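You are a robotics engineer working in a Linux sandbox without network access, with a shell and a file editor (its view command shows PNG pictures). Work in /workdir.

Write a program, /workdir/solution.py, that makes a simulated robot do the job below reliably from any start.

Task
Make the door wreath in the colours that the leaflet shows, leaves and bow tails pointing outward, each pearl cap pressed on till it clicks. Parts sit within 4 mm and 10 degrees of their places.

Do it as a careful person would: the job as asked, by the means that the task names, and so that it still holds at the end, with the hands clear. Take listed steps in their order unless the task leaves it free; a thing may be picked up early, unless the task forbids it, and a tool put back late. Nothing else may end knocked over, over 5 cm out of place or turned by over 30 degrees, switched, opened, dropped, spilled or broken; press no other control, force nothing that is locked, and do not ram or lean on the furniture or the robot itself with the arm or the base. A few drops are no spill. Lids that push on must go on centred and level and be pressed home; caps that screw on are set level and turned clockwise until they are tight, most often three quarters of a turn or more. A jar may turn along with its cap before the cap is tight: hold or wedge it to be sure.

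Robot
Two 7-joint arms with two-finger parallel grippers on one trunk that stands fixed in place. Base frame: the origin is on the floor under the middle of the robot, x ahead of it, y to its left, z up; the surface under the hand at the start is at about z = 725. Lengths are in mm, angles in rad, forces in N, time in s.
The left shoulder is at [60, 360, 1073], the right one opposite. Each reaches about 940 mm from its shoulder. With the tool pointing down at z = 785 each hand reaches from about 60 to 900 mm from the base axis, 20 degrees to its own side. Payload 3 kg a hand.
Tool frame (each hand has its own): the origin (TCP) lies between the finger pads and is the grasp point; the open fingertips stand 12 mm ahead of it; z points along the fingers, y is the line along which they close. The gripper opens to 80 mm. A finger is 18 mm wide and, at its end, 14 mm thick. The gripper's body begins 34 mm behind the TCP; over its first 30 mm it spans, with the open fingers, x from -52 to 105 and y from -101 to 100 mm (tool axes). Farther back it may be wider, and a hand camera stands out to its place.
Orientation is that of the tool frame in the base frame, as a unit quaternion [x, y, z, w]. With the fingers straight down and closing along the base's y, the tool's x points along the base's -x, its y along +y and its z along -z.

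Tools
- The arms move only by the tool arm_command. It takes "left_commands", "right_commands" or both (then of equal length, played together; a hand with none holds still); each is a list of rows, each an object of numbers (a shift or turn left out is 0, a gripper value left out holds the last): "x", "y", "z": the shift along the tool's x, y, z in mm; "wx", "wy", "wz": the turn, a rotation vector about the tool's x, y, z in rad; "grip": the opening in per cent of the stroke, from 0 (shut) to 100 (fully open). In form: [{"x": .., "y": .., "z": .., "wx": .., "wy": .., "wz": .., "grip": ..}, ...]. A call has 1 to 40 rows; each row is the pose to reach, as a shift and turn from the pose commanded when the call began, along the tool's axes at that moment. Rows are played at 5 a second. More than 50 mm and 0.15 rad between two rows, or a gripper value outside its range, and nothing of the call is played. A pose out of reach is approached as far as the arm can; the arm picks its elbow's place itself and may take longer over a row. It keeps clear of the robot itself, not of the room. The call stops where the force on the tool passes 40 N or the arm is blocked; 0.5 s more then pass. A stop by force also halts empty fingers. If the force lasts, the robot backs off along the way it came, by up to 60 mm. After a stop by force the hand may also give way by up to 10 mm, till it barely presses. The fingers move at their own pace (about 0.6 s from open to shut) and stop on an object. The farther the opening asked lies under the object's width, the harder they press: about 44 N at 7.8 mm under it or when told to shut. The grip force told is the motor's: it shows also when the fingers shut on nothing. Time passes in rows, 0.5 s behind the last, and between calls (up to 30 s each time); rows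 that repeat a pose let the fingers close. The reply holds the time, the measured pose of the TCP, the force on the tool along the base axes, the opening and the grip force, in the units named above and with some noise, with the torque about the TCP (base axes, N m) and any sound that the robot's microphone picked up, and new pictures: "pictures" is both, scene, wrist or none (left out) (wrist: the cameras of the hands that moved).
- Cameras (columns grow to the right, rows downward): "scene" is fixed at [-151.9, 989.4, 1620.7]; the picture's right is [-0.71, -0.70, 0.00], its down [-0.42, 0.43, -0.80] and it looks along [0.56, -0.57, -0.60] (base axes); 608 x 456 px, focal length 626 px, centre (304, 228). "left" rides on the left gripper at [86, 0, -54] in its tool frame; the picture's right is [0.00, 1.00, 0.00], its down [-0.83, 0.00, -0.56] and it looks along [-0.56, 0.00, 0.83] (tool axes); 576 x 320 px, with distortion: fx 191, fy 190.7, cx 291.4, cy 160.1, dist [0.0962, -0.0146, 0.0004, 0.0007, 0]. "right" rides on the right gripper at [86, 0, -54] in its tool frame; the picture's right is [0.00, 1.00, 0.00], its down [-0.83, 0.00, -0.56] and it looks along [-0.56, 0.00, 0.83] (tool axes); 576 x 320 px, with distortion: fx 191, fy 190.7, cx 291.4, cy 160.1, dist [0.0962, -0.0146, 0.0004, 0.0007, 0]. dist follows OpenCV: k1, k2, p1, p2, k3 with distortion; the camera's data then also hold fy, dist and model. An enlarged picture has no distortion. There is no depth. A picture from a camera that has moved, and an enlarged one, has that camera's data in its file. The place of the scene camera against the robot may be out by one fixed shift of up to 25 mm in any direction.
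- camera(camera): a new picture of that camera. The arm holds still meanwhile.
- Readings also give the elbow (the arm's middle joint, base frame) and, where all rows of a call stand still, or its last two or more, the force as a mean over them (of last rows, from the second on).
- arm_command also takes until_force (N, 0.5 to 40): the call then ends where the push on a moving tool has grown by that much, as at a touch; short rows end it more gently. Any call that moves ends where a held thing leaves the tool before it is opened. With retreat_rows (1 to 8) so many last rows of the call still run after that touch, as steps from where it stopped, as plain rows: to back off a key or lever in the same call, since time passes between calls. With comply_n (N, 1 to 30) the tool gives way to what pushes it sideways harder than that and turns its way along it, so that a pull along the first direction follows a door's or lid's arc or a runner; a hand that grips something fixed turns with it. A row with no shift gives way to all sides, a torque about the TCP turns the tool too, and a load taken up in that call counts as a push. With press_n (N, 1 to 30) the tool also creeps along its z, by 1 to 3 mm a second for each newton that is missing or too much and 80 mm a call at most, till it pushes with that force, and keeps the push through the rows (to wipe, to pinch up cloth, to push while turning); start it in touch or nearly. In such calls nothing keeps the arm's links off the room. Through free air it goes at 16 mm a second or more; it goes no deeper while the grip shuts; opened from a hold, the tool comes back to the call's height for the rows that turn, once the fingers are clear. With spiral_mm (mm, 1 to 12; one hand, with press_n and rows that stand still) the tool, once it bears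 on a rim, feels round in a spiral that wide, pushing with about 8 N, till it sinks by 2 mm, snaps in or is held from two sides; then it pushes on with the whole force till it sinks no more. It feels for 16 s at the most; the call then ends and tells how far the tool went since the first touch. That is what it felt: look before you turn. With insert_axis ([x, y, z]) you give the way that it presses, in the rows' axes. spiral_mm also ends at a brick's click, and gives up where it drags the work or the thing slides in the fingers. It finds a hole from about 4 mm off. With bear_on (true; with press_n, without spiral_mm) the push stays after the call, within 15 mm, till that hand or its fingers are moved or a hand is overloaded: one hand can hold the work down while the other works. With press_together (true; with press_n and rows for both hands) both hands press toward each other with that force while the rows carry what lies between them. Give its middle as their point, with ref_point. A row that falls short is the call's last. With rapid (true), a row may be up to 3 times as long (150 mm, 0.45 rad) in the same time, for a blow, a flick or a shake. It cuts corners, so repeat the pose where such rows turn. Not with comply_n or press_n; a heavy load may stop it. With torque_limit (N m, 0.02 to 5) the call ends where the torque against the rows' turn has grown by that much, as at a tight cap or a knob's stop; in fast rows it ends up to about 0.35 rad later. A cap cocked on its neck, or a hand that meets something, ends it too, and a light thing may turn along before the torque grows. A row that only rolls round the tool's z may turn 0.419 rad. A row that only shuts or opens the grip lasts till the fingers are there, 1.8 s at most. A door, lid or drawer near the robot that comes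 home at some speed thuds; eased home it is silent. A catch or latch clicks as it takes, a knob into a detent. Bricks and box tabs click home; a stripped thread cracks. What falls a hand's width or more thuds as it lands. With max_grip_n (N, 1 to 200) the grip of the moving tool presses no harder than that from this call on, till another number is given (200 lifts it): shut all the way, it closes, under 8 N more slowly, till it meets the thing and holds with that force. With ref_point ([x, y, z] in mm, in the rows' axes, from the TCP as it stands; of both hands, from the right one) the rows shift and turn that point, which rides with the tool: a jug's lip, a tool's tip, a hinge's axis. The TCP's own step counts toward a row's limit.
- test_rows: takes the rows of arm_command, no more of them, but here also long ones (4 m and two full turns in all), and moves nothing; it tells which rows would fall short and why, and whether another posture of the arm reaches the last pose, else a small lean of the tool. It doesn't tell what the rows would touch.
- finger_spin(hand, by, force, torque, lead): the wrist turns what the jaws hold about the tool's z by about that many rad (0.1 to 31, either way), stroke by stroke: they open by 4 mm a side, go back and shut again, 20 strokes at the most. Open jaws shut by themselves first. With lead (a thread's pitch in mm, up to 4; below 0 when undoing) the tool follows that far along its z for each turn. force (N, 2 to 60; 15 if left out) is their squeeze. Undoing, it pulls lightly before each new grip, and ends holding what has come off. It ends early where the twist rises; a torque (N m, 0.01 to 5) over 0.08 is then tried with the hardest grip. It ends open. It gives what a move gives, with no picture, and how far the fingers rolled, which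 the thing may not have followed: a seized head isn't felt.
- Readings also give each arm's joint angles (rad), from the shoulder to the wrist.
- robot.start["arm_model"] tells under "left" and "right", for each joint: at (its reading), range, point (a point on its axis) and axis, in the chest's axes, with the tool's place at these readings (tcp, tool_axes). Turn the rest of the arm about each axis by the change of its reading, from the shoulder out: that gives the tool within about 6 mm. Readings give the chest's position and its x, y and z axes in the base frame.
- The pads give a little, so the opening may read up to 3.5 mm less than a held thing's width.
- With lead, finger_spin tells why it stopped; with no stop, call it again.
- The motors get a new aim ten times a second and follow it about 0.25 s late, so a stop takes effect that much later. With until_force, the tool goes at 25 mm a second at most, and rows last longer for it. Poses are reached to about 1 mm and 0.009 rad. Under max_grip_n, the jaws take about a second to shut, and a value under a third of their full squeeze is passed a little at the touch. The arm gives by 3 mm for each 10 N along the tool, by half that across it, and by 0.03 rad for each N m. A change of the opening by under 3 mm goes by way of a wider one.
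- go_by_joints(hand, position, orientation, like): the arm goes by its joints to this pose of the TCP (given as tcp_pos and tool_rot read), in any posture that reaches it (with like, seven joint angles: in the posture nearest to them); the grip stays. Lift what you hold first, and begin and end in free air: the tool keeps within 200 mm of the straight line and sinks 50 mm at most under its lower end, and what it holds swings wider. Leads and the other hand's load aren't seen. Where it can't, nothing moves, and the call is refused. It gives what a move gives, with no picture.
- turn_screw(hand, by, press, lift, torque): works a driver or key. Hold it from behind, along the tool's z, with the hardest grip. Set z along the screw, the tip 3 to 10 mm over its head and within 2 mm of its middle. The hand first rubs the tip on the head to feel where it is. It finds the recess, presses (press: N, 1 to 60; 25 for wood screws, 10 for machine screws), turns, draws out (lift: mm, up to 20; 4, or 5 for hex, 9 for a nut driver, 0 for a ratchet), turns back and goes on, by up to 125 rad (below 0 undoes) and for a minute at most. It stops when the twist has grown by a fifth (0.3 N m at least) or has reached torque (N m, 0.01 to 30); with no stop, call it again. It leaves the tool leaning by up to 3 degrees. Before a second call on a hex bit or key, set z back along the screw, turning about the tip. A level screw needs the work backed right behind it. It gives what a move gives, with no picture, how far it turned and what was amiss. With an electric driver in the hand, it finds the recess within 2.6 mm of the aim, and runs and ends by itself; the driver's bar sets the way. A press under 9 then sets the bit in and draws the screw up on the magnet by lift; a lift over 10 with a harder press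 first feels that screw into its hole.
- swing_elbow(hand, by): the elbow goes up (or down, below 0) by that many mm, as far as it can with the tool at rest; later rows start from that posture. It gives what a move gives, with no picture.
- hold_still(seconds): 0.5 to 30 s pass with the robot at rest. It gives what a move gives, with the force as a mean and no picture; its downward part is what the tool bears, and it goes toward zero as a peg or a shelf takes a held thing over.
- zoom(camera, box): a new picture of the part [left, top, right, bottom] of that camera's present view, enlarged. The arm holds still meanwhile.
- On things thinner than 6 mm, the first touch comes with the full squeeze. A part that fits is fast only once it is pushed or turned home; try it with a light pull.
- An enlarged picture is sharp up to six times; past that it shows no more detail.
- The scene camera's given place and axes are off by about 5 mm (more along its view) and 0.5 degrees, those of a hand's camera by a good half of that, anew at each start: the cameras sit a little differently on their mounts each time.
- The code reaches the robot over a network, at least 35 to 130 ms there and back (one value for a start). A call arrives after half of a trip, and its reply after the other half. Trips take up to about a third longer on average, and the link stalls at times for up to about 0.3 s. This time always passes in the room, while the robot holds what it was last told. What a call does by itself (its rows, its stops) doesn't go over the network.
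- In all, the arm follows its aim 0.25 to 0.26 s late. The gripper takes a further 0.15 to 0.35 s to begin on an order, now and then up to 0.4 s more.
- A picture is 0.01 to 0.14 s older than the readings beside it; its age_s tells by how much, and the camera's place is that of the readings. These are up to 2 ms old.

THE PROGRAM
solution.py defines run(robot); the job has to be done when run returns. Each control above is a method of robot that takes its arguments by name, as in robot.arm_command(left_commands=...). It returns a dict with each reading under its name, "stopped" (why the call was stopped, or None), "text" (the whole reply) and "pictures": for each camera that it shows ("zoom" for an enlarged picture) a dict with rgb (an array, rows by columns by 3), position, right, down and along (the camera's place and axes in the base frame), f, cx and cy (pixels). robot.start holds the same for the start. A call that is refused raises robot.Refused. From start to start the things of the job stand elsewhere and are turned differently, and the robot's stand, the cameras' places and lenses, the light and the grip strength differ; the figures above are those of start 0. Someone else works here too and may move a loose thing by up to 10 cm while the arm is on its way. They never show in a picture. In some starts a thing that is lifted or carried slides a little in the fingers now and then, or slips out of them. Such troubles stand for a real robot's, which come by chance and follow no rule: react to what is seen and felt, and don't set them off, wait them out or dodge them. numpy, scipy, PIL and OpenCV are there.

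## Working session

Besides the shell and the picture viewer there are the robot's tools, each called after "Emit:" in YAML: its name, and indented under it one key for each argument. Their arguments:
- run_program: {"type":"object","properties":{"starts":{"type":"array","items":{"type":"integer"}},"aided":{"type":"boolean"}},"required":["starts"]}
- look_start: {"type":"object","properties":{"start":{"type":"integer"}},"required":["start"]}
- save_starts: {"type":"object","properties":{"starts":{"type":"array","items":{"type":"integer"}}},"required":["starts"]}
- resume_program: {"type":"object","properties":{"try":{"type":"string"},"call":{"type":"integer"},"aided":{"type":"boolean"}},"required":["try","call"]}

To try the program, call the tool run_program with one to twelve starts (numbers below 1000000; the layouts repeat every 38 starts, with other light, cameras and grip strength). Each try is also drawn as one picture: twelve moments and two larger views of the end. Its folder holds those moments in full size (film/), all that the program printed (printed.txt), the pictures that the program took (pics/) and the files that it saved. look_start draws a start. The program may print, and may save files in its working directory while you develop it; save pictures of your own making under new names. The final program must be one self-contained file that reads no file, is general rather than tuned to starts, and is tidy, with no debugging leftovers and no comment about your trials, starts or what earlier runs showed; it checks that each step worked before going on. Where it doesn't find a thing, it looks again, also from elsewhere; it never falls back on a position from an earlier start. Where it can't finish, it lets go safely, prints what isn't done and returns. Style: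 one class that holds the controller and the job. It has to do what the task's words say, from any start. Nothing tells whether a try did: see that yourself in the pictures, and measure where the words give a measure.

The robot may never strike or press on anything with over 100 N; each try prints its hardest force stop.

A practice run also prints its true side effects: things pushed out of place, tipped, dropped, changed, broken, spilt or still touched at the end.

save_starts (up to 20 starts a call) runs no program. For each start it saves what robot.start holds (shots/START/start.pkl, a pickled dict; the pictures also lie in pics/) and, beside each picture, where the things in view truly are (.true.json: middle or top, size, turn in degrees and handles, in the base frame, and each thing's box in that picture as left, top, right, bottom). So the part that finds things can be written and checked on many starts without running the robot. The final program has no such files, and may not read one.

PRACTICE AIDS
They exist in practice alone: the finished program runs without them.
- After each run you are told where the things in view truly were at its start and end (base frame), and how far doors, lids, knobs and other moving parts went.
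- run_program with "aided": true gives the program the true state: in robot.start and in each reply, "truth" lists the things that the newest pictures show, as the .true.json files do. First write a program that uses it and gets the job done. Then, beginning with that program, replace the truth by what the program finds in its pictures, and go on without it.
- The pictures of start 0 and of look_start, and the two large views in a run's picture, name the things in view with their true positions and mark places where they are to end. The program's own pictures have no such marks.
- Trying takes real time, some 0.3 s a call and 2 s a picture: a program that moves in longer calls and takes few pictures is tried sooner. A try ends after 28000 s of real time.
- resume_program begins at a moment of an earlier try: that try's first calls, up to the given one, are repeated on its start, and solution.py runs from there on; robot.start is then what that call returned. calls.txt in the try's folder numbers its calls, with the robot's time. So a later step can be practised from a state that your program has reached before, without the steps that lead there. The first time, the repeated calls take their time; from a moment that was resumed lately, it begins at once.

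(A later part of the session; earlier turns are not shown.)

```bash
cd /workdir && ls dev dev/src runs && wc -l dev/src/* && cat dev/src/a_head.py dev/src/a_init.py
```

```text
dev:
build.py
col.py
collect.py
e1.py
e2.py
e3.py
ed.py
fit0.py
fitbow.py
fitleaf.py
fitpearl.py
he13.npy
he13left.npy
he13right.npy
kin0.py
lay.py
lib0.py
lib1.py
m1.png
m2.png
meas.py
meas2.py
mock.py
mont.py
off.py
ov.py
ringba.py
ringba2.py
ringba3.py
sm.py
sol010.py
src
src_012
src_013
src_014
stat.py
t1.py
t_22.py
t_22b.py
t_22c.py
t_30.py
t_bow.py
t_cnt.py
t_floor.py
t_held.py
t_held2.py
t_hover.py
t_leaf.py
t_lf.py
t_map.py
t_part.py
t_pearl.py
t_plan.py
t_ref.py
t_rel.py
tr.sh
trace.py
why.py

dev/src:
a_head.py
a_init.py
b_motion.py
c_vision.py
d_plan.py
e_job.py

runs:
003_start1
004_start3
005_start13
006_start13
007_start13
008_start13
009_start13
010_start1
010_start11
010_start19
010_start20
010_start23
010_start27
010_start30
010_start32
010_start34
010_start35
010_start5
010_start9
011_start1
011_start11
011_start19
011_start27
011_start30
011_start34
011_start35
011_start9
012_start0
012_start13
012_start22
012_start7
013_start10
013_start13
013_start14
013_start19
013_start22
013_start23
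013_start25
013_start3
013_start30
013_start33
013_start37
013_start8
014_start42
014_start44
014_start46
014_start48
014_start51
014_start52
014_start58
014_start60
014_start61
014_start63
014_start68
014_start75
  260 dev/src/a_head.py
   21 dev/src/a_init.py
  309 dev/src/b_motion.py
  381 dev/src/c_vision.py
  194 dev/src/d_plan.py
  435 dev/src/e_job.py
 1600 total
"""Assembles the door wreath that the leaflet shows.

The hand cameras survey the table and are calibrated on the ring. Each part is then located by
fitting its outline in close-up pictures, gripped, measured again in the hand, set into its place
under a force limit and checked. A part that no hand can take straight to its place is first put
down the right way up where both hands reach it.

Lengths are in mm, angles in degrees unless said otherwise, and poses are 4 x 4 matrices.
"""
from contextlib import suppress
from functools import cache
from types import SimpleNamespace as Record

import cv2
import numpy as np
from scipy import ndimage
from scipy.spatial import ConvexHull, cKDTree
from scipy.spatial.transform import Rotation

HANDS = {"left": 1, "right": -1}
TABLE = 725.0
BOARD = 8.0
CELL = 2.0
PLAY = 12.0
STANDOFF = 45.0
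HOVER = 35.0
WRIST = 207.0
MAP_X = np.arange(220.0, 1180.0, CELL)
MAP_Y = np.arange(-760.0, 960.0, CELL)


def shift(x=0.0, y=0.0, z=0.0):
    """The pose for a shift; arrays give a stack of poses."""
    steps = np.stack(np.broadcast_arrays(x, y, z), -1)
    pose = np.tile(np.eye(4), steps.shape[:-1] + (1, 1))
    pose[..., :3, 3] = steps
    return pose


def turn(axes, *degrees):
    """The pose for some turns about named axes; arrays give a stack of poses."""
    angles = np.stack(np.broadcast_arrays(*degrees), -1)
    pose = np.tile(np.eye(4), (angles.size // len(axes), 1, 1))
    pose[:, :3, :3] = Rotation.from_euler(axes, angles.reshape(-1, len(axes)), degrees=True).as_matrix()
    return pose.reshape(angles.shape[:-1] + (4, 4))


def twist(step):
    """The pose for a shift and a rotation vector (rad)."""
    pose = shift(*step[:3])
    pose[:3, :3] = Rotation.from_rotvec(step[3:]).as_matrix()
    return pose


def offset(start, end):
    """The shift and rotation vector (rad) from one pose to another, in the axes of the first."""
    step = np.linalg.inv(start) @ end
    return np.r_[step[:3, 3], Rotation.from_matrix(step[:3, :3]).as_rotvec()]


def place(pose, points):
    """Carries points by a pose or by a stack of poses."""
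    return points @ np.swapaxes(pose[..., :3, :3], -1, -2) + pose[..., None, :3, 3]


def tilt(pose):
    """The angle between a pose's z and the vertical."""
    return np.degrees(np.arccos(np.minimum(np.abs(pose[..., 2, 2]), 1.0)))


def grid(*ranges):
    """All combinations of some values, one to a row."""
    return np.stack(np.meshgrid(*ranges), -1).reshape(-1, len(ranges)).astype(float)


def block(width, depth, bottom, top):
    return grid([-width / 2, width / 2], [-depth / 2, depth / 2], [bottom, top])


def rounded(points, radius):
    """The convex body that surrounds the points at a distance."""
    ways = grid([-1, 0, 1], [-1, 0, 1], [-1, 0, 1])
    ways = ways / np.maximum(np.linalg.norm(ways, axis=1, keepdims=True), 1.0)
    cloud = (points[:, None] + radius * ways).reshape(-1, 3)
    return cloud[ConvexHull(cloud).vertices]


def lathe(*profile, sides=20):
    angles = np.arange(sides) * 2 * np.pi / sides
    return np.array([(r * np.cos(a), r * np.sin(a), z) for r, z in profile for a in angles])


def blade(length, stations, widths, thickness, cup=0.0, bend=0.0):
    """A leaf or petal along y: a pad with round edges."""
    points = []
    for station, width in zip(stations, widths):
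        inset = thickness / 2
        along = min(station * length, length - inset)
        sag = cup * width ** 2 / 64 + bend * station ** 2
        points += [(side * max(width - inset, 0.1), along, sag) for side in (-1, 1)]
    return rounded(np.array(points), thickness / 2)


def tab(width, depth):
    return np.r_[block(width, depth, -9.6, 1), block(width - 2.6, depth - 2.6, -12, -11)]


def filled(pieces, step=2.0):
    """Points all over and inside some convex pieces."""
    points = list(pieces)
    for piece in pieces:
        cloud = grid(*[np.arange(low + 0.3, high, step) for low, high in zip(piece.min(0), piece.max(0))])
        faces = ConvexHull(piece).equations
        points.append(cloud[(cloud @ faces[:, :3].T + faces[:, 3]).max(1) < 0])
    return np.concatenate(points)


def spread_out(points, count):
    """Some of the points, as far from each other as can be."""
    chosen = [0]
    while len(chosen) < count:
        chosen.append(np.linalg.norm(points[:, None] - points[chosen], axis=2).min(1).argmax())
    return points[chosen]


def shape(pieces, middle, hollow=(), marks=(), **figures):
    """A part: convex pieces with z up and y outward as it sits on the wreath, and the figures for handling it.

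    marks: other outlines on it. rests: poses that it can be put down in, best first. seat: its height on the wreath.
    droop: how far it sags there. entry: how far over its seat it meets its socket or peg.
    sides: how many turns about z leave it the same. force: the grip.
    """
    solid = spread_out(np.concatenate(pieces), 60)
    corners = np.concatenate([solid, *hollow])
    pieces = pieces + list(hollow)
    points = filled(pieces)
    return Record(pieces=pieces, corners=corners, solid=np.arange(len(corners)) < len(solid), points=points,
                  tree=cKDTree(points), middle=np.array(middle, float), marks=list(marks),
                  radius=np.linalg.norm(corners - middle, axis=1).max(), **figures)


def grasps(form, azimuths, width, height, sideways, depths, slack=2.0):
    """Tool poses in a part's frame that grip it across its faces at some height and touch it nowhere else.

    Depths (best first) tell how far the fingertips reach past that height; slack is what may stand out of the faces.
    """
    pitches = np.r_[-180:-80:10, -80:80:5, 80:180:10]
    azimuth, pitch, side, rank = grid(azimuths, pitches, sideways, range(len(depths))).T
    poses = shift(z=height) @ turn("ZY", azimuth, pitch) @ DOWN @ shift(side, 0, np.take(depths, rank.astype(int)) - 12)
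    points = filled(form.pieces, min(slack + 1, 2))
    wide = {way: points[np.abs(points @ turn("z", way)[:3, 1]) > width / 2 + slack] for way in azimuths}
    seen = (place(np.linalg.inv(pose), wide[way]) for pose, way in zip(poses, azimuth))
    free = np.array([not ((np.abs(rest[:, 0]) < 10.2) & (rest[:, 2] < 13.2)).any() for rest in seen])
    costs = (side / 6) ** 2 + 0.15 * rank ** 2
    return Record(poses=poses[free], widths=np.full(free.sum(), width), costs=costs[free], height=height)


def leaf_shape():
    leaf = blade(38.1, (0, 0.15, 0.35, 0.55, 0.75, 0.9, 1), (2.7, 6.1, 8.4, 8.5, 6.9, 4.6, 2.2), 5.4)
    blades = [place(shift(2 * side, 5, 2.5) @ turn("ZX", -19.6 * side, 5.7), leaf) for side in (-1, 1)]
    form = shape([rounded(block(8.2, 8.1, 3, 15.2), 3), tab(10.2, 6.2)] + blades, (0, 13, 5),
                 rests=turn("x", [-22.6, -15, -8, 0]), seat=25.4, droop=7, entry=12.0, sides=1, force=40)
    form.grasps = grasps(form, range(0, 360, 90), 14.2, 9.1, (-11, -9, -6, -3, 0, 3, 6, 9, 11), (5.5, 3, 0.5), 0.1)
    return form


def bow_shape():
    tail = [(-0.8, 7), (8.8, 7), (24.3, 39.9), (11.9, 46.1)]
    loop = [(9, 0.5), (22, 11.3), (25.6, 13.4), (28.7, 11.3), (30.1, 7.8), (30.9, 2.5)]
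    tails = [np.array([(side * x, y, z) for x, y in tail for z in (0.9, 1.7)]) for side in (-1, 1)]
    loops = [np.array([(side * x, k * y, z) for x, y in loop for k in (-1, 1) for z in (0.7, 13)]) for side in (-1, 1)]
    form = shape([rounded(block(12.6, 10.7, 2.6, 15.0), 2.6), tab(14, 8)] + tails, (0, 6, 5), loops,
                 rests=turn("x", [0]), seat=25.8, droop=0, entry=12.0, sides=1, force=40)
    form.grasps = grasps(form, (0, 180), 15.9, 8.8, range(-6, 7, 3), (4, 1.5, -1))
    return form


def blossom_shape():
    petal = blade(21.6, (0, 0.25, 0.45, 0.62, 0.78, 0.92, 1), (2.9, 8, 9.7, 9, 7.3, 4.3, 2), 4.7, -2.4, -3.3)
    petals = [place(turn("z", 60 * k) @ shift(0, 10, 1.1) @ turn("x", 45.7), petal) for k in range(6)]
    form = shape([lathe((11.4, 0), (11.4, 9.9))] + [np.maximum(points, [-99, -99, 0]) for points in petals], (0, 0, 8),
                 rests=turn("x", [0]), seat=13.8, droop=0, entry=17.7, sides=6, force=20)
    form.grasps = grasps(form, range(30, 390, 60), 51.5, 14, [0], (9, 6))
    return form


def pearl_shape():
    profile = (7.5, 0), (8.5, 2), (9.3, 4.5), (9.3, 7), (8.9, 10), (8.1, 13), (6.8, 15), (4.9, 16.6), (2, 18)
    marks = [(lathe((7.5, 0)), "face"), (lathe((4.1, -0.2)), "hole")]
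    form = shape([lathe(*profile, sides=24)], (0, 0, 8), marks=marks,
                 rests=turn("y", [0, -80]), seat=24.9, droop=0, entry=6.6, sides=6, force=40)
    form.grasps = grasps(form, range(0, 360, 30), 18.4, 7.5, (-4, 0, 4), (1.5, 4.5, -2))
    return form


def gripper_shape():
    """Points on the shut gripper, the way each goes as it opens, and how far each has to stay over things."""
    tip = np.r_[grid(np.linspace(-9, 9, 5), np.linspace(0, 14.5, 4), [11.6]),
                grid([-9, 9], np.linspace(0, 16, 4), [6, 0, -8]), grid([-10.5, 0, 10.5], [19, 27], [-22])]
    body = np.r_[grid([-21, 0, 21], np.linspace(-100, 100, 17), [-34]),
                 grid([-23, 23], np.linspace(-100, 100, 11), [-60, -95]),
                 grid([-30, -41, -52], [-20, -7, 7, 20], [-41]), grid([-52], [-20, 0, 20], [-60, -80]),
                 [(x, y, z) for x, z in ((90, -46), (100, -57), (110, -69), (72, -58), (92, -84), (50, -78))
                  for y in (-14, 0, 14)],
                 lathe((48, -107), (55, -170), sides=10), grid([-20, 20], [-90], [-107, -135])]
    counts = len(tip), len(tip), len(body)
    return Record(points=np.r_[tip, tip * [1, -1, 1], body], margins=np.repeat([1.0, 1.0, 6.0], counts),
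                  travel=np.repeat([[0, 0.5, 0], [0, -0.5, 0], [0, 0, 0]], counts, 0))


def finger_pieces(opening):
    half = opening / 2
    pad = grid([-9.5, 9.5], [half - 0.5, half + 16.5], [-7, 12])
    stem = np.r_[grid([-9.5, 9.5], [half + 2, half + 17], [-7]), grid([-11, 11], [half + 4, half + 28], [-23, -34])]
    return [pad, stem, pad * [1, -1, 1], stem * [1, -1, 1], block(44, 200, -45, -34)]


def fitting(step):
    """The pose on the ring of a socket or peg, counted from the bow's socket, with y outward."""
    return turn("z", step * 360 / 14) @ shift(0, 100, 0)


def holder(kind, step):
    """The socket or the length of peg that takes a part, as (convex piece, colour) in the ring's frame."""
    piece, colour = HOLDERS[kind]
    return place(fitting(step), piece), colour


def moved(pose, bodies):
    return [(place(pose, piece), colour) for piece, colour in bodies]


def loose_part(colour, point, cloud, likeness):
    """A part that seems to lie at a point; its pose is known only once it has been looked at closely."""
    return Record(colour=colour, form=FORMS[colour], point=point, cloud=cloud, likeness=likeness, pose=None, moves=0)


DOWN = turn("y", 180)
MOUNT = shift(86.3, 0, -54.4) @ turn("YZ", -34.22, 90)
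GRIPPER = gripper_shape()
GROUND = np.stack(np.meshgrid(MAP_X, MAP_Y, [TABLE], indexing="ij"), -1)[:, :, 0]
LEAFLET = Record(width=420.0, length=310.0, lean=30.0, depth=166.0)
HANGER = place(shift(0, -132), block(34, 30, 0, 14))
SOCKETS = (1, -1, 3, -3, 5, -5)
PEGS = (2, -2, 4, -4, 6, -6)
HUES = {"green": (95, 175, 0.28), "purple": (243, 305, 0.2), "pink": (315, 347.5, 0.26), "red": (348, 364, 0.36),
        "yellow": (32, 60, 0.72), "wood": (18, 50, 0.28)}
KINDS = {"green": "leaf", "red": "bow", "white": "pearl", "pink": "blossom", "yellow": "blossom", "purple": "blossom"}
LOOKS = [*KINDS, "face", "hole"]
REVERSAL = {"white": 0.5, "face": 1.0, "hole": 1.0}
HOLDERS = {"leaf": (block(16.3, 12.5, 14, 25.3), "green"), "bow": (block(21, 15, 14, 25.5), "red"),
           "blossom": (lathe((4.1, 14), (4.1, 24.5), (3.6, 25), sides=12), "white"),
           "pearl": (lathe((3, 24), (3, 30.7), (2.2, 31.5), sides=12), "white")}
STEPS = {"leaf": SOCKETS, "blossom": PEGS, "pearl": PEGS, "bow": (0,)}
BARE_RING = [holder(kind, step) for kind in STEPS for step in STEPS[kind]]
FITTINGS = filled([piece for piece, _ in BARE_RING] + [HANGER])
SHAPES = {"leaf": leaf_shape(), "bow": bow_shape(), "blossom": blossom_shape(), "pearl": pearl_shape()}
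FORMS = {colour: SHAPES[kind] for colour, kind in KINDS.items()}
LEANS = [(pitch, 0) for pitch in (0, -25, -55, 25, 90, -110, -165, 145)]
LEANS += [(pitch, side * roll) for pitch, roll in ((-15, 35), (20, 60), (20, 90), (0, 135)) for side in (-1, 1)]


class WreathMaker:
    """The robot's controller and the job."""

    def __init__(self, robot):
        self.robot = robot
        self.readings = dict(robot.start)
        self.snapped = False
        self.aims = {hand: self.tool(hand) for hand in HANDS}
        self.parked = dict.fromkeys(HANDS, False)
        self.held = None
        self.mount_errors = {hand: np.zeros(6) for hand in HANDS}
        self.white_balance = {}
        self.surveys, self.overviews, self.layers = 0, [], {}
        self.ring = self.leaflet = self.wall = None
        self.map_is_fresh = self.calibrated = self.ring_measured = False
        self.loose, self.places, self.setbacks = [], [], []
        self.tabletop = np.zeros(GROUND.shape[:2], bool)
        self.boards = self.surroundings = self.heights = np.maximum(self.backdrop_heights(0), TABLE + 110)
```

```bash
cd /workdir && cat dev/src/b_motion.py
```

```text
    # ---- moving the arms ----

    def call(self, name, **arguments):
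        """Calls a control, keeps its readings and reacts to what it heard or felt."""
        reply = getattr(self.robot, name)(**arguments)
        self.readings.update(reply)
        sounds = " ".join(line for line in reply["text"].splitlines() if line.startswith("heard"))
        self.snapped = (self.snapped or "snap" in sounds) and "pop" not in sounds
        if "pop" in sounds:
            self.doubt_pearls()
        if self.held and (self.opening(self.held.hand) < self.held.width / 2 or "left the tool" in reply["text"]):
            self.lose_hold()
        return reply

    def lose_hold(self):
        """Gives up a part that has slipped; if the fingers still have it by some edge, it is kept to be put back."""
        held, self.held, self.map_is_fresh = self.held, None, False
        self.aims[held.hand] = self.tool(held.hand)
        self.call("hold_still", seconds=1.0)
        if self.opening(held.hand) > 1.5:
            held.width = self.opening(held.hand)
            self.held = held
        else:
            self.set_opening(held.hand, held.width)
        self.slide(held.hand, shift(z=STANDOFF) @ self.aims[held.hand], step=8)
        raise RuntimeError("it slipped in the fingers")

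    def tool(self, hand):
        pose = shift(*self.readings[hand + "_tcp_pos"])
        pose[:3, :3] = Rotation.from_quat(self.readings[hand + "_tool_rot"]).as_matrix()
        return pose

    def joints(self, hand):
        return np.array(self.readings[hand + "_joint angles"], float)

    def opening(self, hand):
        return self.readings[hand + "_grip_width"]

    def shoulder(self, hand):
        return np.add(self.robot.start["chest position"], self.robot.start["arm_model"][hand]["point"][0])

    def arm_frames(self, hand, joints):
        """The tool poses, joint axes and joint points for a stack of joint angles."""
        model = self.robot.start["arm_model"][hand]
        rotation = np.tile(np.eye(3), (len(joints), 1, 1))
        origin = np.tile(np.array(self.robot.start["chest position"], float), (len(joints), 1))
        axes, points = [], []
        for axis, point, angle in zip(model["axis"], model["point"], (joints - model["at"]).T):
            axis = axis / np.linalg.norm(axis)
            cross, angle = np.cross(np.eye(3), axis), angle[:, None, None]
            axes.append(rotation @ axis)
            points.append(rotation @ point + origin)
            rotation = rotation @ (np.eye(3) + np.sin(angle) * cross + (1 - np.cos(angle)) * (cross @ cross))
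            origin = points[-1] - rotation @ point
        poses = np.tile(np.eye(4), (len(joints), 1, 1))
        poses[:, :3, :3] = rotation @ np.transpose(model["tool_axes"])
        poses[:, :3, 3] = rotation @ model["tcp"] + origin
        return poses, np.stack(axes, 1), np.stack(points, 1)

    def solve_arm(self, hand, poses, seed=None):
        """Joint angles for a stack of tool poses, and the strain of each posture (infinite if out of reach)."""
        if not len(poses):
            return np.zeros((0, 7)), np.zeros(0)
        low, high = np.transpose(self.robot.start["arm_model"][hand]["range"]) + [[0.08], [-0.08]]
        low[3] = 0.52
        if seed is None:
            wrist = poses[:, :3, 3] - WRIST * poses[:, :3, 2] - self.shoulder(hand)
            heading = np.arctan2(wrist[:, 1], wrist[:, 0])
            azimuth = np.arctan2(-poses[:, 0, 1] - poses[:, 1, 0], poses[:, 1, 1] - poses[:, 0, 0])
            middle = (low[6] + high[6]) / 2
            joints = np.tile([0, 0.4, 0, 2, 0, 0.9, 0], (len(poses), 1))
            joints[:, 0] = -HANDS[hand] * heading
            joints[:, 6] = (HANDS[hand] * (azimuth - heading) - middle + np.pi) % (2 * np.pi) - np.pi + middle
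        else:
            joints = np.broadcast_to(seed, (len(poses), 7))
        for iteration in range(36):
            joints = np.clip(joints, low, high)
            reached, axes, points = self.arm_frames(hand, joints)
            spin = Rotation.from_matrix(poses[:, :3, :3] @ reached[:, :3, :3].transpose(0, 2, 1)).as_rotvec()
            error = np.c_[(poses - reached)[:, :3, 3] / 300, spin]
            miss = np.linalg.norm(error, axis=1)
            if miss.max() < 1e-4 and (seed is not None or iteration > 12):
                break
            jacobian = np.concatenate([np.cross(axes, reached[:, None, :3, 3] - points) / 300, axes], 2)
            damping = (0.2 * miss ** 2 + 1e-4)[:, None, None] * np.eye(6)
            inverse = jacobian @ np.linalg.inv(jacobian.transpose(0, 2, 1) @ jacobian + damping)
            relief = np.maximum(low + 0.4 - joints, 0) - np.maximum(joints - high + 0.4, 0)
            relief[:, 2:4] = joints[:, 2:4] * [-0.3, 0]
            relief *= iteration < 20 and seed is None
            error -= np.einsum("nji,nj->ni", jacobian, relief)
            step = np.einsum("nij,nj->ni", inverse, error) + relief
            joints = joints + step / np.maximum(1, np.abs(step).max(1, keepdims=True) / 0.4)
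        room = np.minimum(joints - low, high - joints)
        strain = 4 * (np.maximum(0.45 - room, 0) ** 2).sum(1) + 0.2 * joints[:, 2] ** 2 + 0.05 * joints[:, 4] ** 2
        return joints, np.where((miss < 1e-3) & (self.arm_room(reached, axes, points) > 8), strain, np.inf)

    def arm_room(self, poses, axes, points):
        """How far elbow, forearm and wrist stay from the walls, the leaflet and the things on the table."""
        ends = [points[:, joint] + side * 60 * axes[:, joint] for joint in (3, 5) for side in (-1, 1)]
        balls = np.stack(ends + [points[:, 2], poses[:, :3, 3] - WRIST * poses[:, :3, 2]], 1)
        room = [balls[..., 2] - TABLE - 35, -place(np.linalg.inv(self.wall_pose()), balls)[..., 0]]
        if self.leaflet is not None:
            room.append(LEAFLET.depth - place(np.linalg.inv(self.leaflet), balls)[..., 0])
            seen = place(np.linalg.inv(self.leaflet @ turn("y", LEAFLET.lean)), balls)
            beyond = [-seen[..., 0], np.abs(seen[..., 1]) - LEAFLET.width / 2, seen[..., 2] - LEAFLET.length]
            room.append(np.linalg.norm(np.maximum(beyond, 0), axis=0))
        return np.min(room, (0, 2)) - 65

    def wall_pose(self):
        """The wall at the table's right end, with x into it; until it is found, the nearest that it could be."""
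        return shift(0, -500) @ turn("z", -90) if self.wall is None else self.wall

    @staticmethod
    def cells(points):
        """The index of points in the maps of the table."""
        rows = np.clip(np.rint((points[..., 0] - MAP_X[0]) / CELL), 0, len(MAP_X) - 1)
        columns = np.clip(np.rint((points[..., 1] - MAP_Y[0]) / CELL), 0, len(MAP_Y) - 1)
        return rows.astype(int), columns.astype(int)

    def clearance(self, poses, openings, heights):
        """How far the gripper stays over a height map, for a stack of tool poses."""
        points = place(poses, GRIPPER.points + np.multiply.outer(openings, GRIPPER.travel))
        return (points[..., 2] - heights[self.cells(points)] - GRIPPER.margins).min(-1)

    def holds(self, hand):
        return self.held is not None and self.held.hand == hand

    def room_at(self, hand, joints):
        """For a stack of postures: where the tool is, the room round the gripper and its load, and round the arm."""
        poses, axes, points = self.arm_frames(hand, joints)
        room = self.clearance(poses, self.opening(hand), self.heights)
        if self.holds(hand):
            load = place(poses @ self.held.pose, self.held.part.form.corners)
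            room = np.minimum(room, (load[..., 2] - self.heights[self.cells(load)]).min(1))
        return Record(spots=poses[:, :3, 3], gripper=room, arm=self.arm_room(poses, axes, points))

    def leg_risk(self, hand, start, end, ends):
        """How much a joint move eats into the margins round things; these shrink toward the ends of a whole way."""
        steps = np.linspace(0, 1, int(np.abs(end - start).max() / 0.025) + 8)[:, None]
        room = self.room_at(hand, start + steps * (end - start))
        away = np.linalg.norm(room.spots[:, None] - ends.spots, axis=2)
        needed = np.minimum(ends.gripper - 1 + 0.15 * away, 15).min(1)
        bulge = np.linalg.norm(room.spots - room.spots[0] - steps * (room.spots[-1] - room.spots[0]), axis=1).max()
        return max((needed - room.gripper).max(), 2 * (min(*ends.arm, 8) - 4 - room.arm.min()), (bulge - 140) / 10, 0)

    def ways_out(self, hand, joints):
        """A few postures that are higher up and more in the open than a given one."""
        pose = self.arm_frames(hand, joints[None])[0][0]
        inward = (self.shoulder(hand) + [450, 0, 0] - pose[:3, 3])[:2]
        inward = inward / max(np.linalg.norm(inward), 1.0)
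        raised = [shift(*(far * inward), high) @ pose for far, high in ((15, 70), (90, 70), (40, 160))]
        return list(self.solve_arm(hand, np.array(raised + [pose @ shift(z=-70)]), joints)[0])

    def swing(self, hand, pose, joints):
        """One joint move; a short one that is refused is made along a straight line instead."""
        try:
            stopped = self.call("go_by_joints", hand=hand, position=pose[:3, 3].tolist(), like=joints.tolist(),
                                orientation=Rotation.from_matrix(pose[:3, :3]).as_quat().tolist())["stopped"]
        except self.robot.Refused:
            if np.abs(joints - self.joints(hand)).max() > 0.5:
                raise
            self.slide(hand, pose, step=10, until_force=10)
            stopped = np.linalg.norm(offset(self.tool(hand), pose)[:3]) > 4 and "it fell short"
        self.aims[hand] = self.tool(hand) if stopped else pose
        if stopped:
            raise RuntimeError(f"the {hand} arm was stopped: {stopped}")

    def route(self, hand, end, detour=False):
        """The postures to pass on the simplest clear way to another, or on the least tight one; and its risk."""
        start = self.joints(hand)
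        middle = np.r_[(start[0] + end[0]) / 2, 0, 0, 2.3, 0, 0.85, (start[6] + end[6]) / 2]
        stations = [start, end, middle] + self.ways_out(hand, start) + self.ways_out(hand, end)
        ends = self.room_at(hand, np.array([start, end]))
        risk = cache(lambda a, b: self.leg_risk(hand, stations[a], stations[b], ends))
        ways = [[0, *out, *via, *back, 1] for via in ([], [2])[detour:]
                for out in ([], [3], [4], [5], [6]) for back in ([], [7], [8], [9], [10])]
        best = np.inf, []
        for way in sorted(ways, key=len):
            if all(risk(*leg) < best[0] for leg in zip(way, way[1:])):
                best = max(risk(*leg) for leg in zip(way, way[1:])), way
            if best[0] == 0:
                break
        return [stations[index] for index in best[1][1:-1]], best[0]

    def travel(self, hand, pose, joints=None, alone=True):
        """Takes the tool to a pose by a clear way, the other arm being parked first."""
        for other in HANDS:
            if alone and other != hand and not self.parked[other]:
                self.park(other)
        self.parked[hand] = False
        joints = self.solve_arm(hand, pose[None], joints)[0][0]
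        for detour in (False, True):
            stations, risk = self.route(hand, joints, detour)
            if risk > 6:
                raise RuntimeError(f"no clear way for the {hand} arm")
            try:
                for posture in stations:
                    self.swing(hand, self.arm_frames(hand, posture[None])[0][0], posture)
                return self.swing(hand, pose, joints)
            except self.robot.Refused:
                if detour:
                    raise

    def park(self, hand):
        self.travel(hand, shift(390, 80 + 400 * HANDS[hand], 1170) @ DOWN, alone=False)
        self.parked[hand] = True

    def slide(self, hand, pose, step=5.0, ease=1, **options):
        """Moves the tool along a short straight line, slowing down if eased; tells how far from the end it stopped."""
        way = offset(self.aims[hand], pose)
        count = int(np.clip(np.ceil(ease * max(np.linalg.norm(way[:3]) / step, np.linalg.norm(way[3:]) / 0.1)), 1, 38))
        shares = 1 - np.maximum(1 - np.arange(1, count + 3) / count, 0) ** ease
        rows = [dict(zip(("x", "y", "z", "wx", "wy", "wz"), (way * share).tolist())) for share in shares]
        stopped = self.call("arm_command", **{hand + "_commands": rows}, **options)["stopped"]
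        self.aims[hand] = self.tool(hand) if stopped else pose
        return np.linalg.norm(offset(self.aims[hand], pose)[:3])

    def push(self, hand, force, **options):
        """Presses straight down with a force, then takes the load off."""
        down = (-self.tool(hand)[2, :3]).tolist()
        self.call("arm_command", **{hand + "_commands": [{}] * 10}, press_n=force, insert_axis=down, **options)
        self.aims[hand] = self.tool(hand)
        self.settle()
        load = np.array(self.readings[hand + "_contact_force"])
        if load[2] > 3:
            self.slide(hand, shift(*(load * [0.15, 0.15, 0.43])) @ self.aims[hand])
        self.aims[hand] = self.tool(hand)

    def set_opening(self, hand, opening, **options):
        """Moves the fingers; tells why they were stopped, if they were."""
        rows = [{"grip": float(np.clip(opening / 0.8, 0, 100))}] * 3
        return self.call("arm_command", **{hand + "_commands": rows}, **options)["stopped"]

    # ---- pictures ----

    def camera_pose(self, view):
        return view.mount @ twist(self.mount_errors[view.hand])

    def project(self, view, points):
        """Pixels and camera coordinates of points."""
        seen = place(np.linalg.inv(self.camera_pose(view)), points)
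        flat = seen[..., :2] / np.maximum(seen[..., 2:], 1.0)
        if view.lens is not None:
            squared = np.minimum((flat ** 2).sum(-1, keepdims=True), 4.0)
            flat = flat * (1 + view.lens[0] * squared + view.lens[1] * squared ** 2)
        return flat * view.focus + view.centre, seen

    def make_view(self, hand, picture):
        tool = self.tool(hand)
        mount = tool @ MOUNT
        mount[:3, :3] = Rotation.from_matrix(np.transpose([picture[k] for k in ("right", "down", "along")])).as_matrix()
        mount[:3, 3] = tool[:3, 3] + mount[:3, :3] @ MOUNT[:3, :3].T @ MOUNT[:3, 3]
        view = Record(hand=hand, rgb=np.asarray(picture["rgb"])[..., :3], mount=mount, tool=tool, scores={},
                      opening=self.opening(hand), lens=picture.get("dist"),
                      focus=np.array([picture["f"], picture.get("fy", picture["f"])]),
                      centre=np.array([picture["cx"], picture["cy"]]) - 0.5)
        view.hidden = self.cover(view, self.held_bodies() if self.holds(hand) else [])
        return view

    def settle(self):
        self.call("hold_still", seconds=0.5)

    def wide_view(self, hand):
        self.settle()
        return self.make_view(hand, self.call("camera", camera=hand)["pictures"][hand])

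    def close_view(self, hand, point, radius):
        """An enlarged picture of what lies within a radius of a point."""
        self.settle()
        wide = self.make_view(hand, self.robot.start["pictures"][hand])
        wide.mount = self.tool(hand) @ MOUNT
        size = np.array(wide.rgb.shape[1::-1], float)
        centre, seen = self.project(wide, point[None])
        stretch = np.linalg.norm(seen) / seen[0, 2] ** 2
        half = size / 2 * np.clip(radius * wide.focus[0] * stretch / (size[1] / 2), 1 / 6, 1)
        centre = np.clip(centre[0], half, size - half)
        reply = self.call("zoom", camera=hand, box=np.r_[centre - half, centre + half].tolist())
        return self.make_view(hand, reply["pictures"]["zoom"])

    def viewpoints(self, hand, point, distances):
        """Reachable, clear tool poses from which the camera sees a point past the fingers."""
        outward = point - self.shoulder(hand)
        heading = np.degrees(np.arctan2(outward[1], outward[0]))
        eye = MOUNT[:3, 3]
        lean, roll, angle, distance = grid((-20, 0, 15, 30), range(0, 360, 30), np.radians([8, 24, 40]), distances).T
        poses = shift(*point) @ turn("ZYZ", heading, -lean, roll) @ DOWN
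        poses = poses @ shift(distance * np.sin(angle), 0, -distance * np.cos(angle)) @ shift(*-eye)
        poses = poses[self.clearance(poses, 80, self.heights) > 20]
        joints, strain = self.solve_arm(hand, poses)
        rays = point - place(poses, eye[None])[:, 0]
        good = strain < 1.0
        return Record(poses=poses[good], joints=joints[good], strain=strain[good],
                      rays=rays[good] / np.linalg.norm(rays[good], axis=1, keepdims=True))

    def look(self, hand, point, radius, distances, earlier=(), along=(0, 0, -1)):
        """A close view of a point, taken along a direction but unlike some earlier views and not into the light."""
        spots = self.viewpoints(hand, point, distances)
        costs = spots.strain + 0.1 * np.abs(spots.joints - self.joints(hand)).max(1) + spots.poses[:, 2, 3] / 500
        costs += np.maximum(-spots.rays[:, 1], 0) - 2 * spots.rays @ along
        for view in earlier:
            costs += 8 * np.maximum(spots.rays @ view.ray - 0.72, 0) + 0.2 * spots.poses[:, :3, 0] @ view.tool[:3, 0]
        for index in np.argsort(costs)[:8]:
            if self.route(hand, spots.joints[index])[1] == 0:
                with suppress(self.robot.Refused):
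                    self.travel(hand, spots.poses[index], spots.joints[index])
                    view = self.close_view(hand, point, radius)
                    view.ray = spots.rays[index]
                    return view
        raise RuntimeError(f"the {hand} camera can't get a view of {point.round()}")
```

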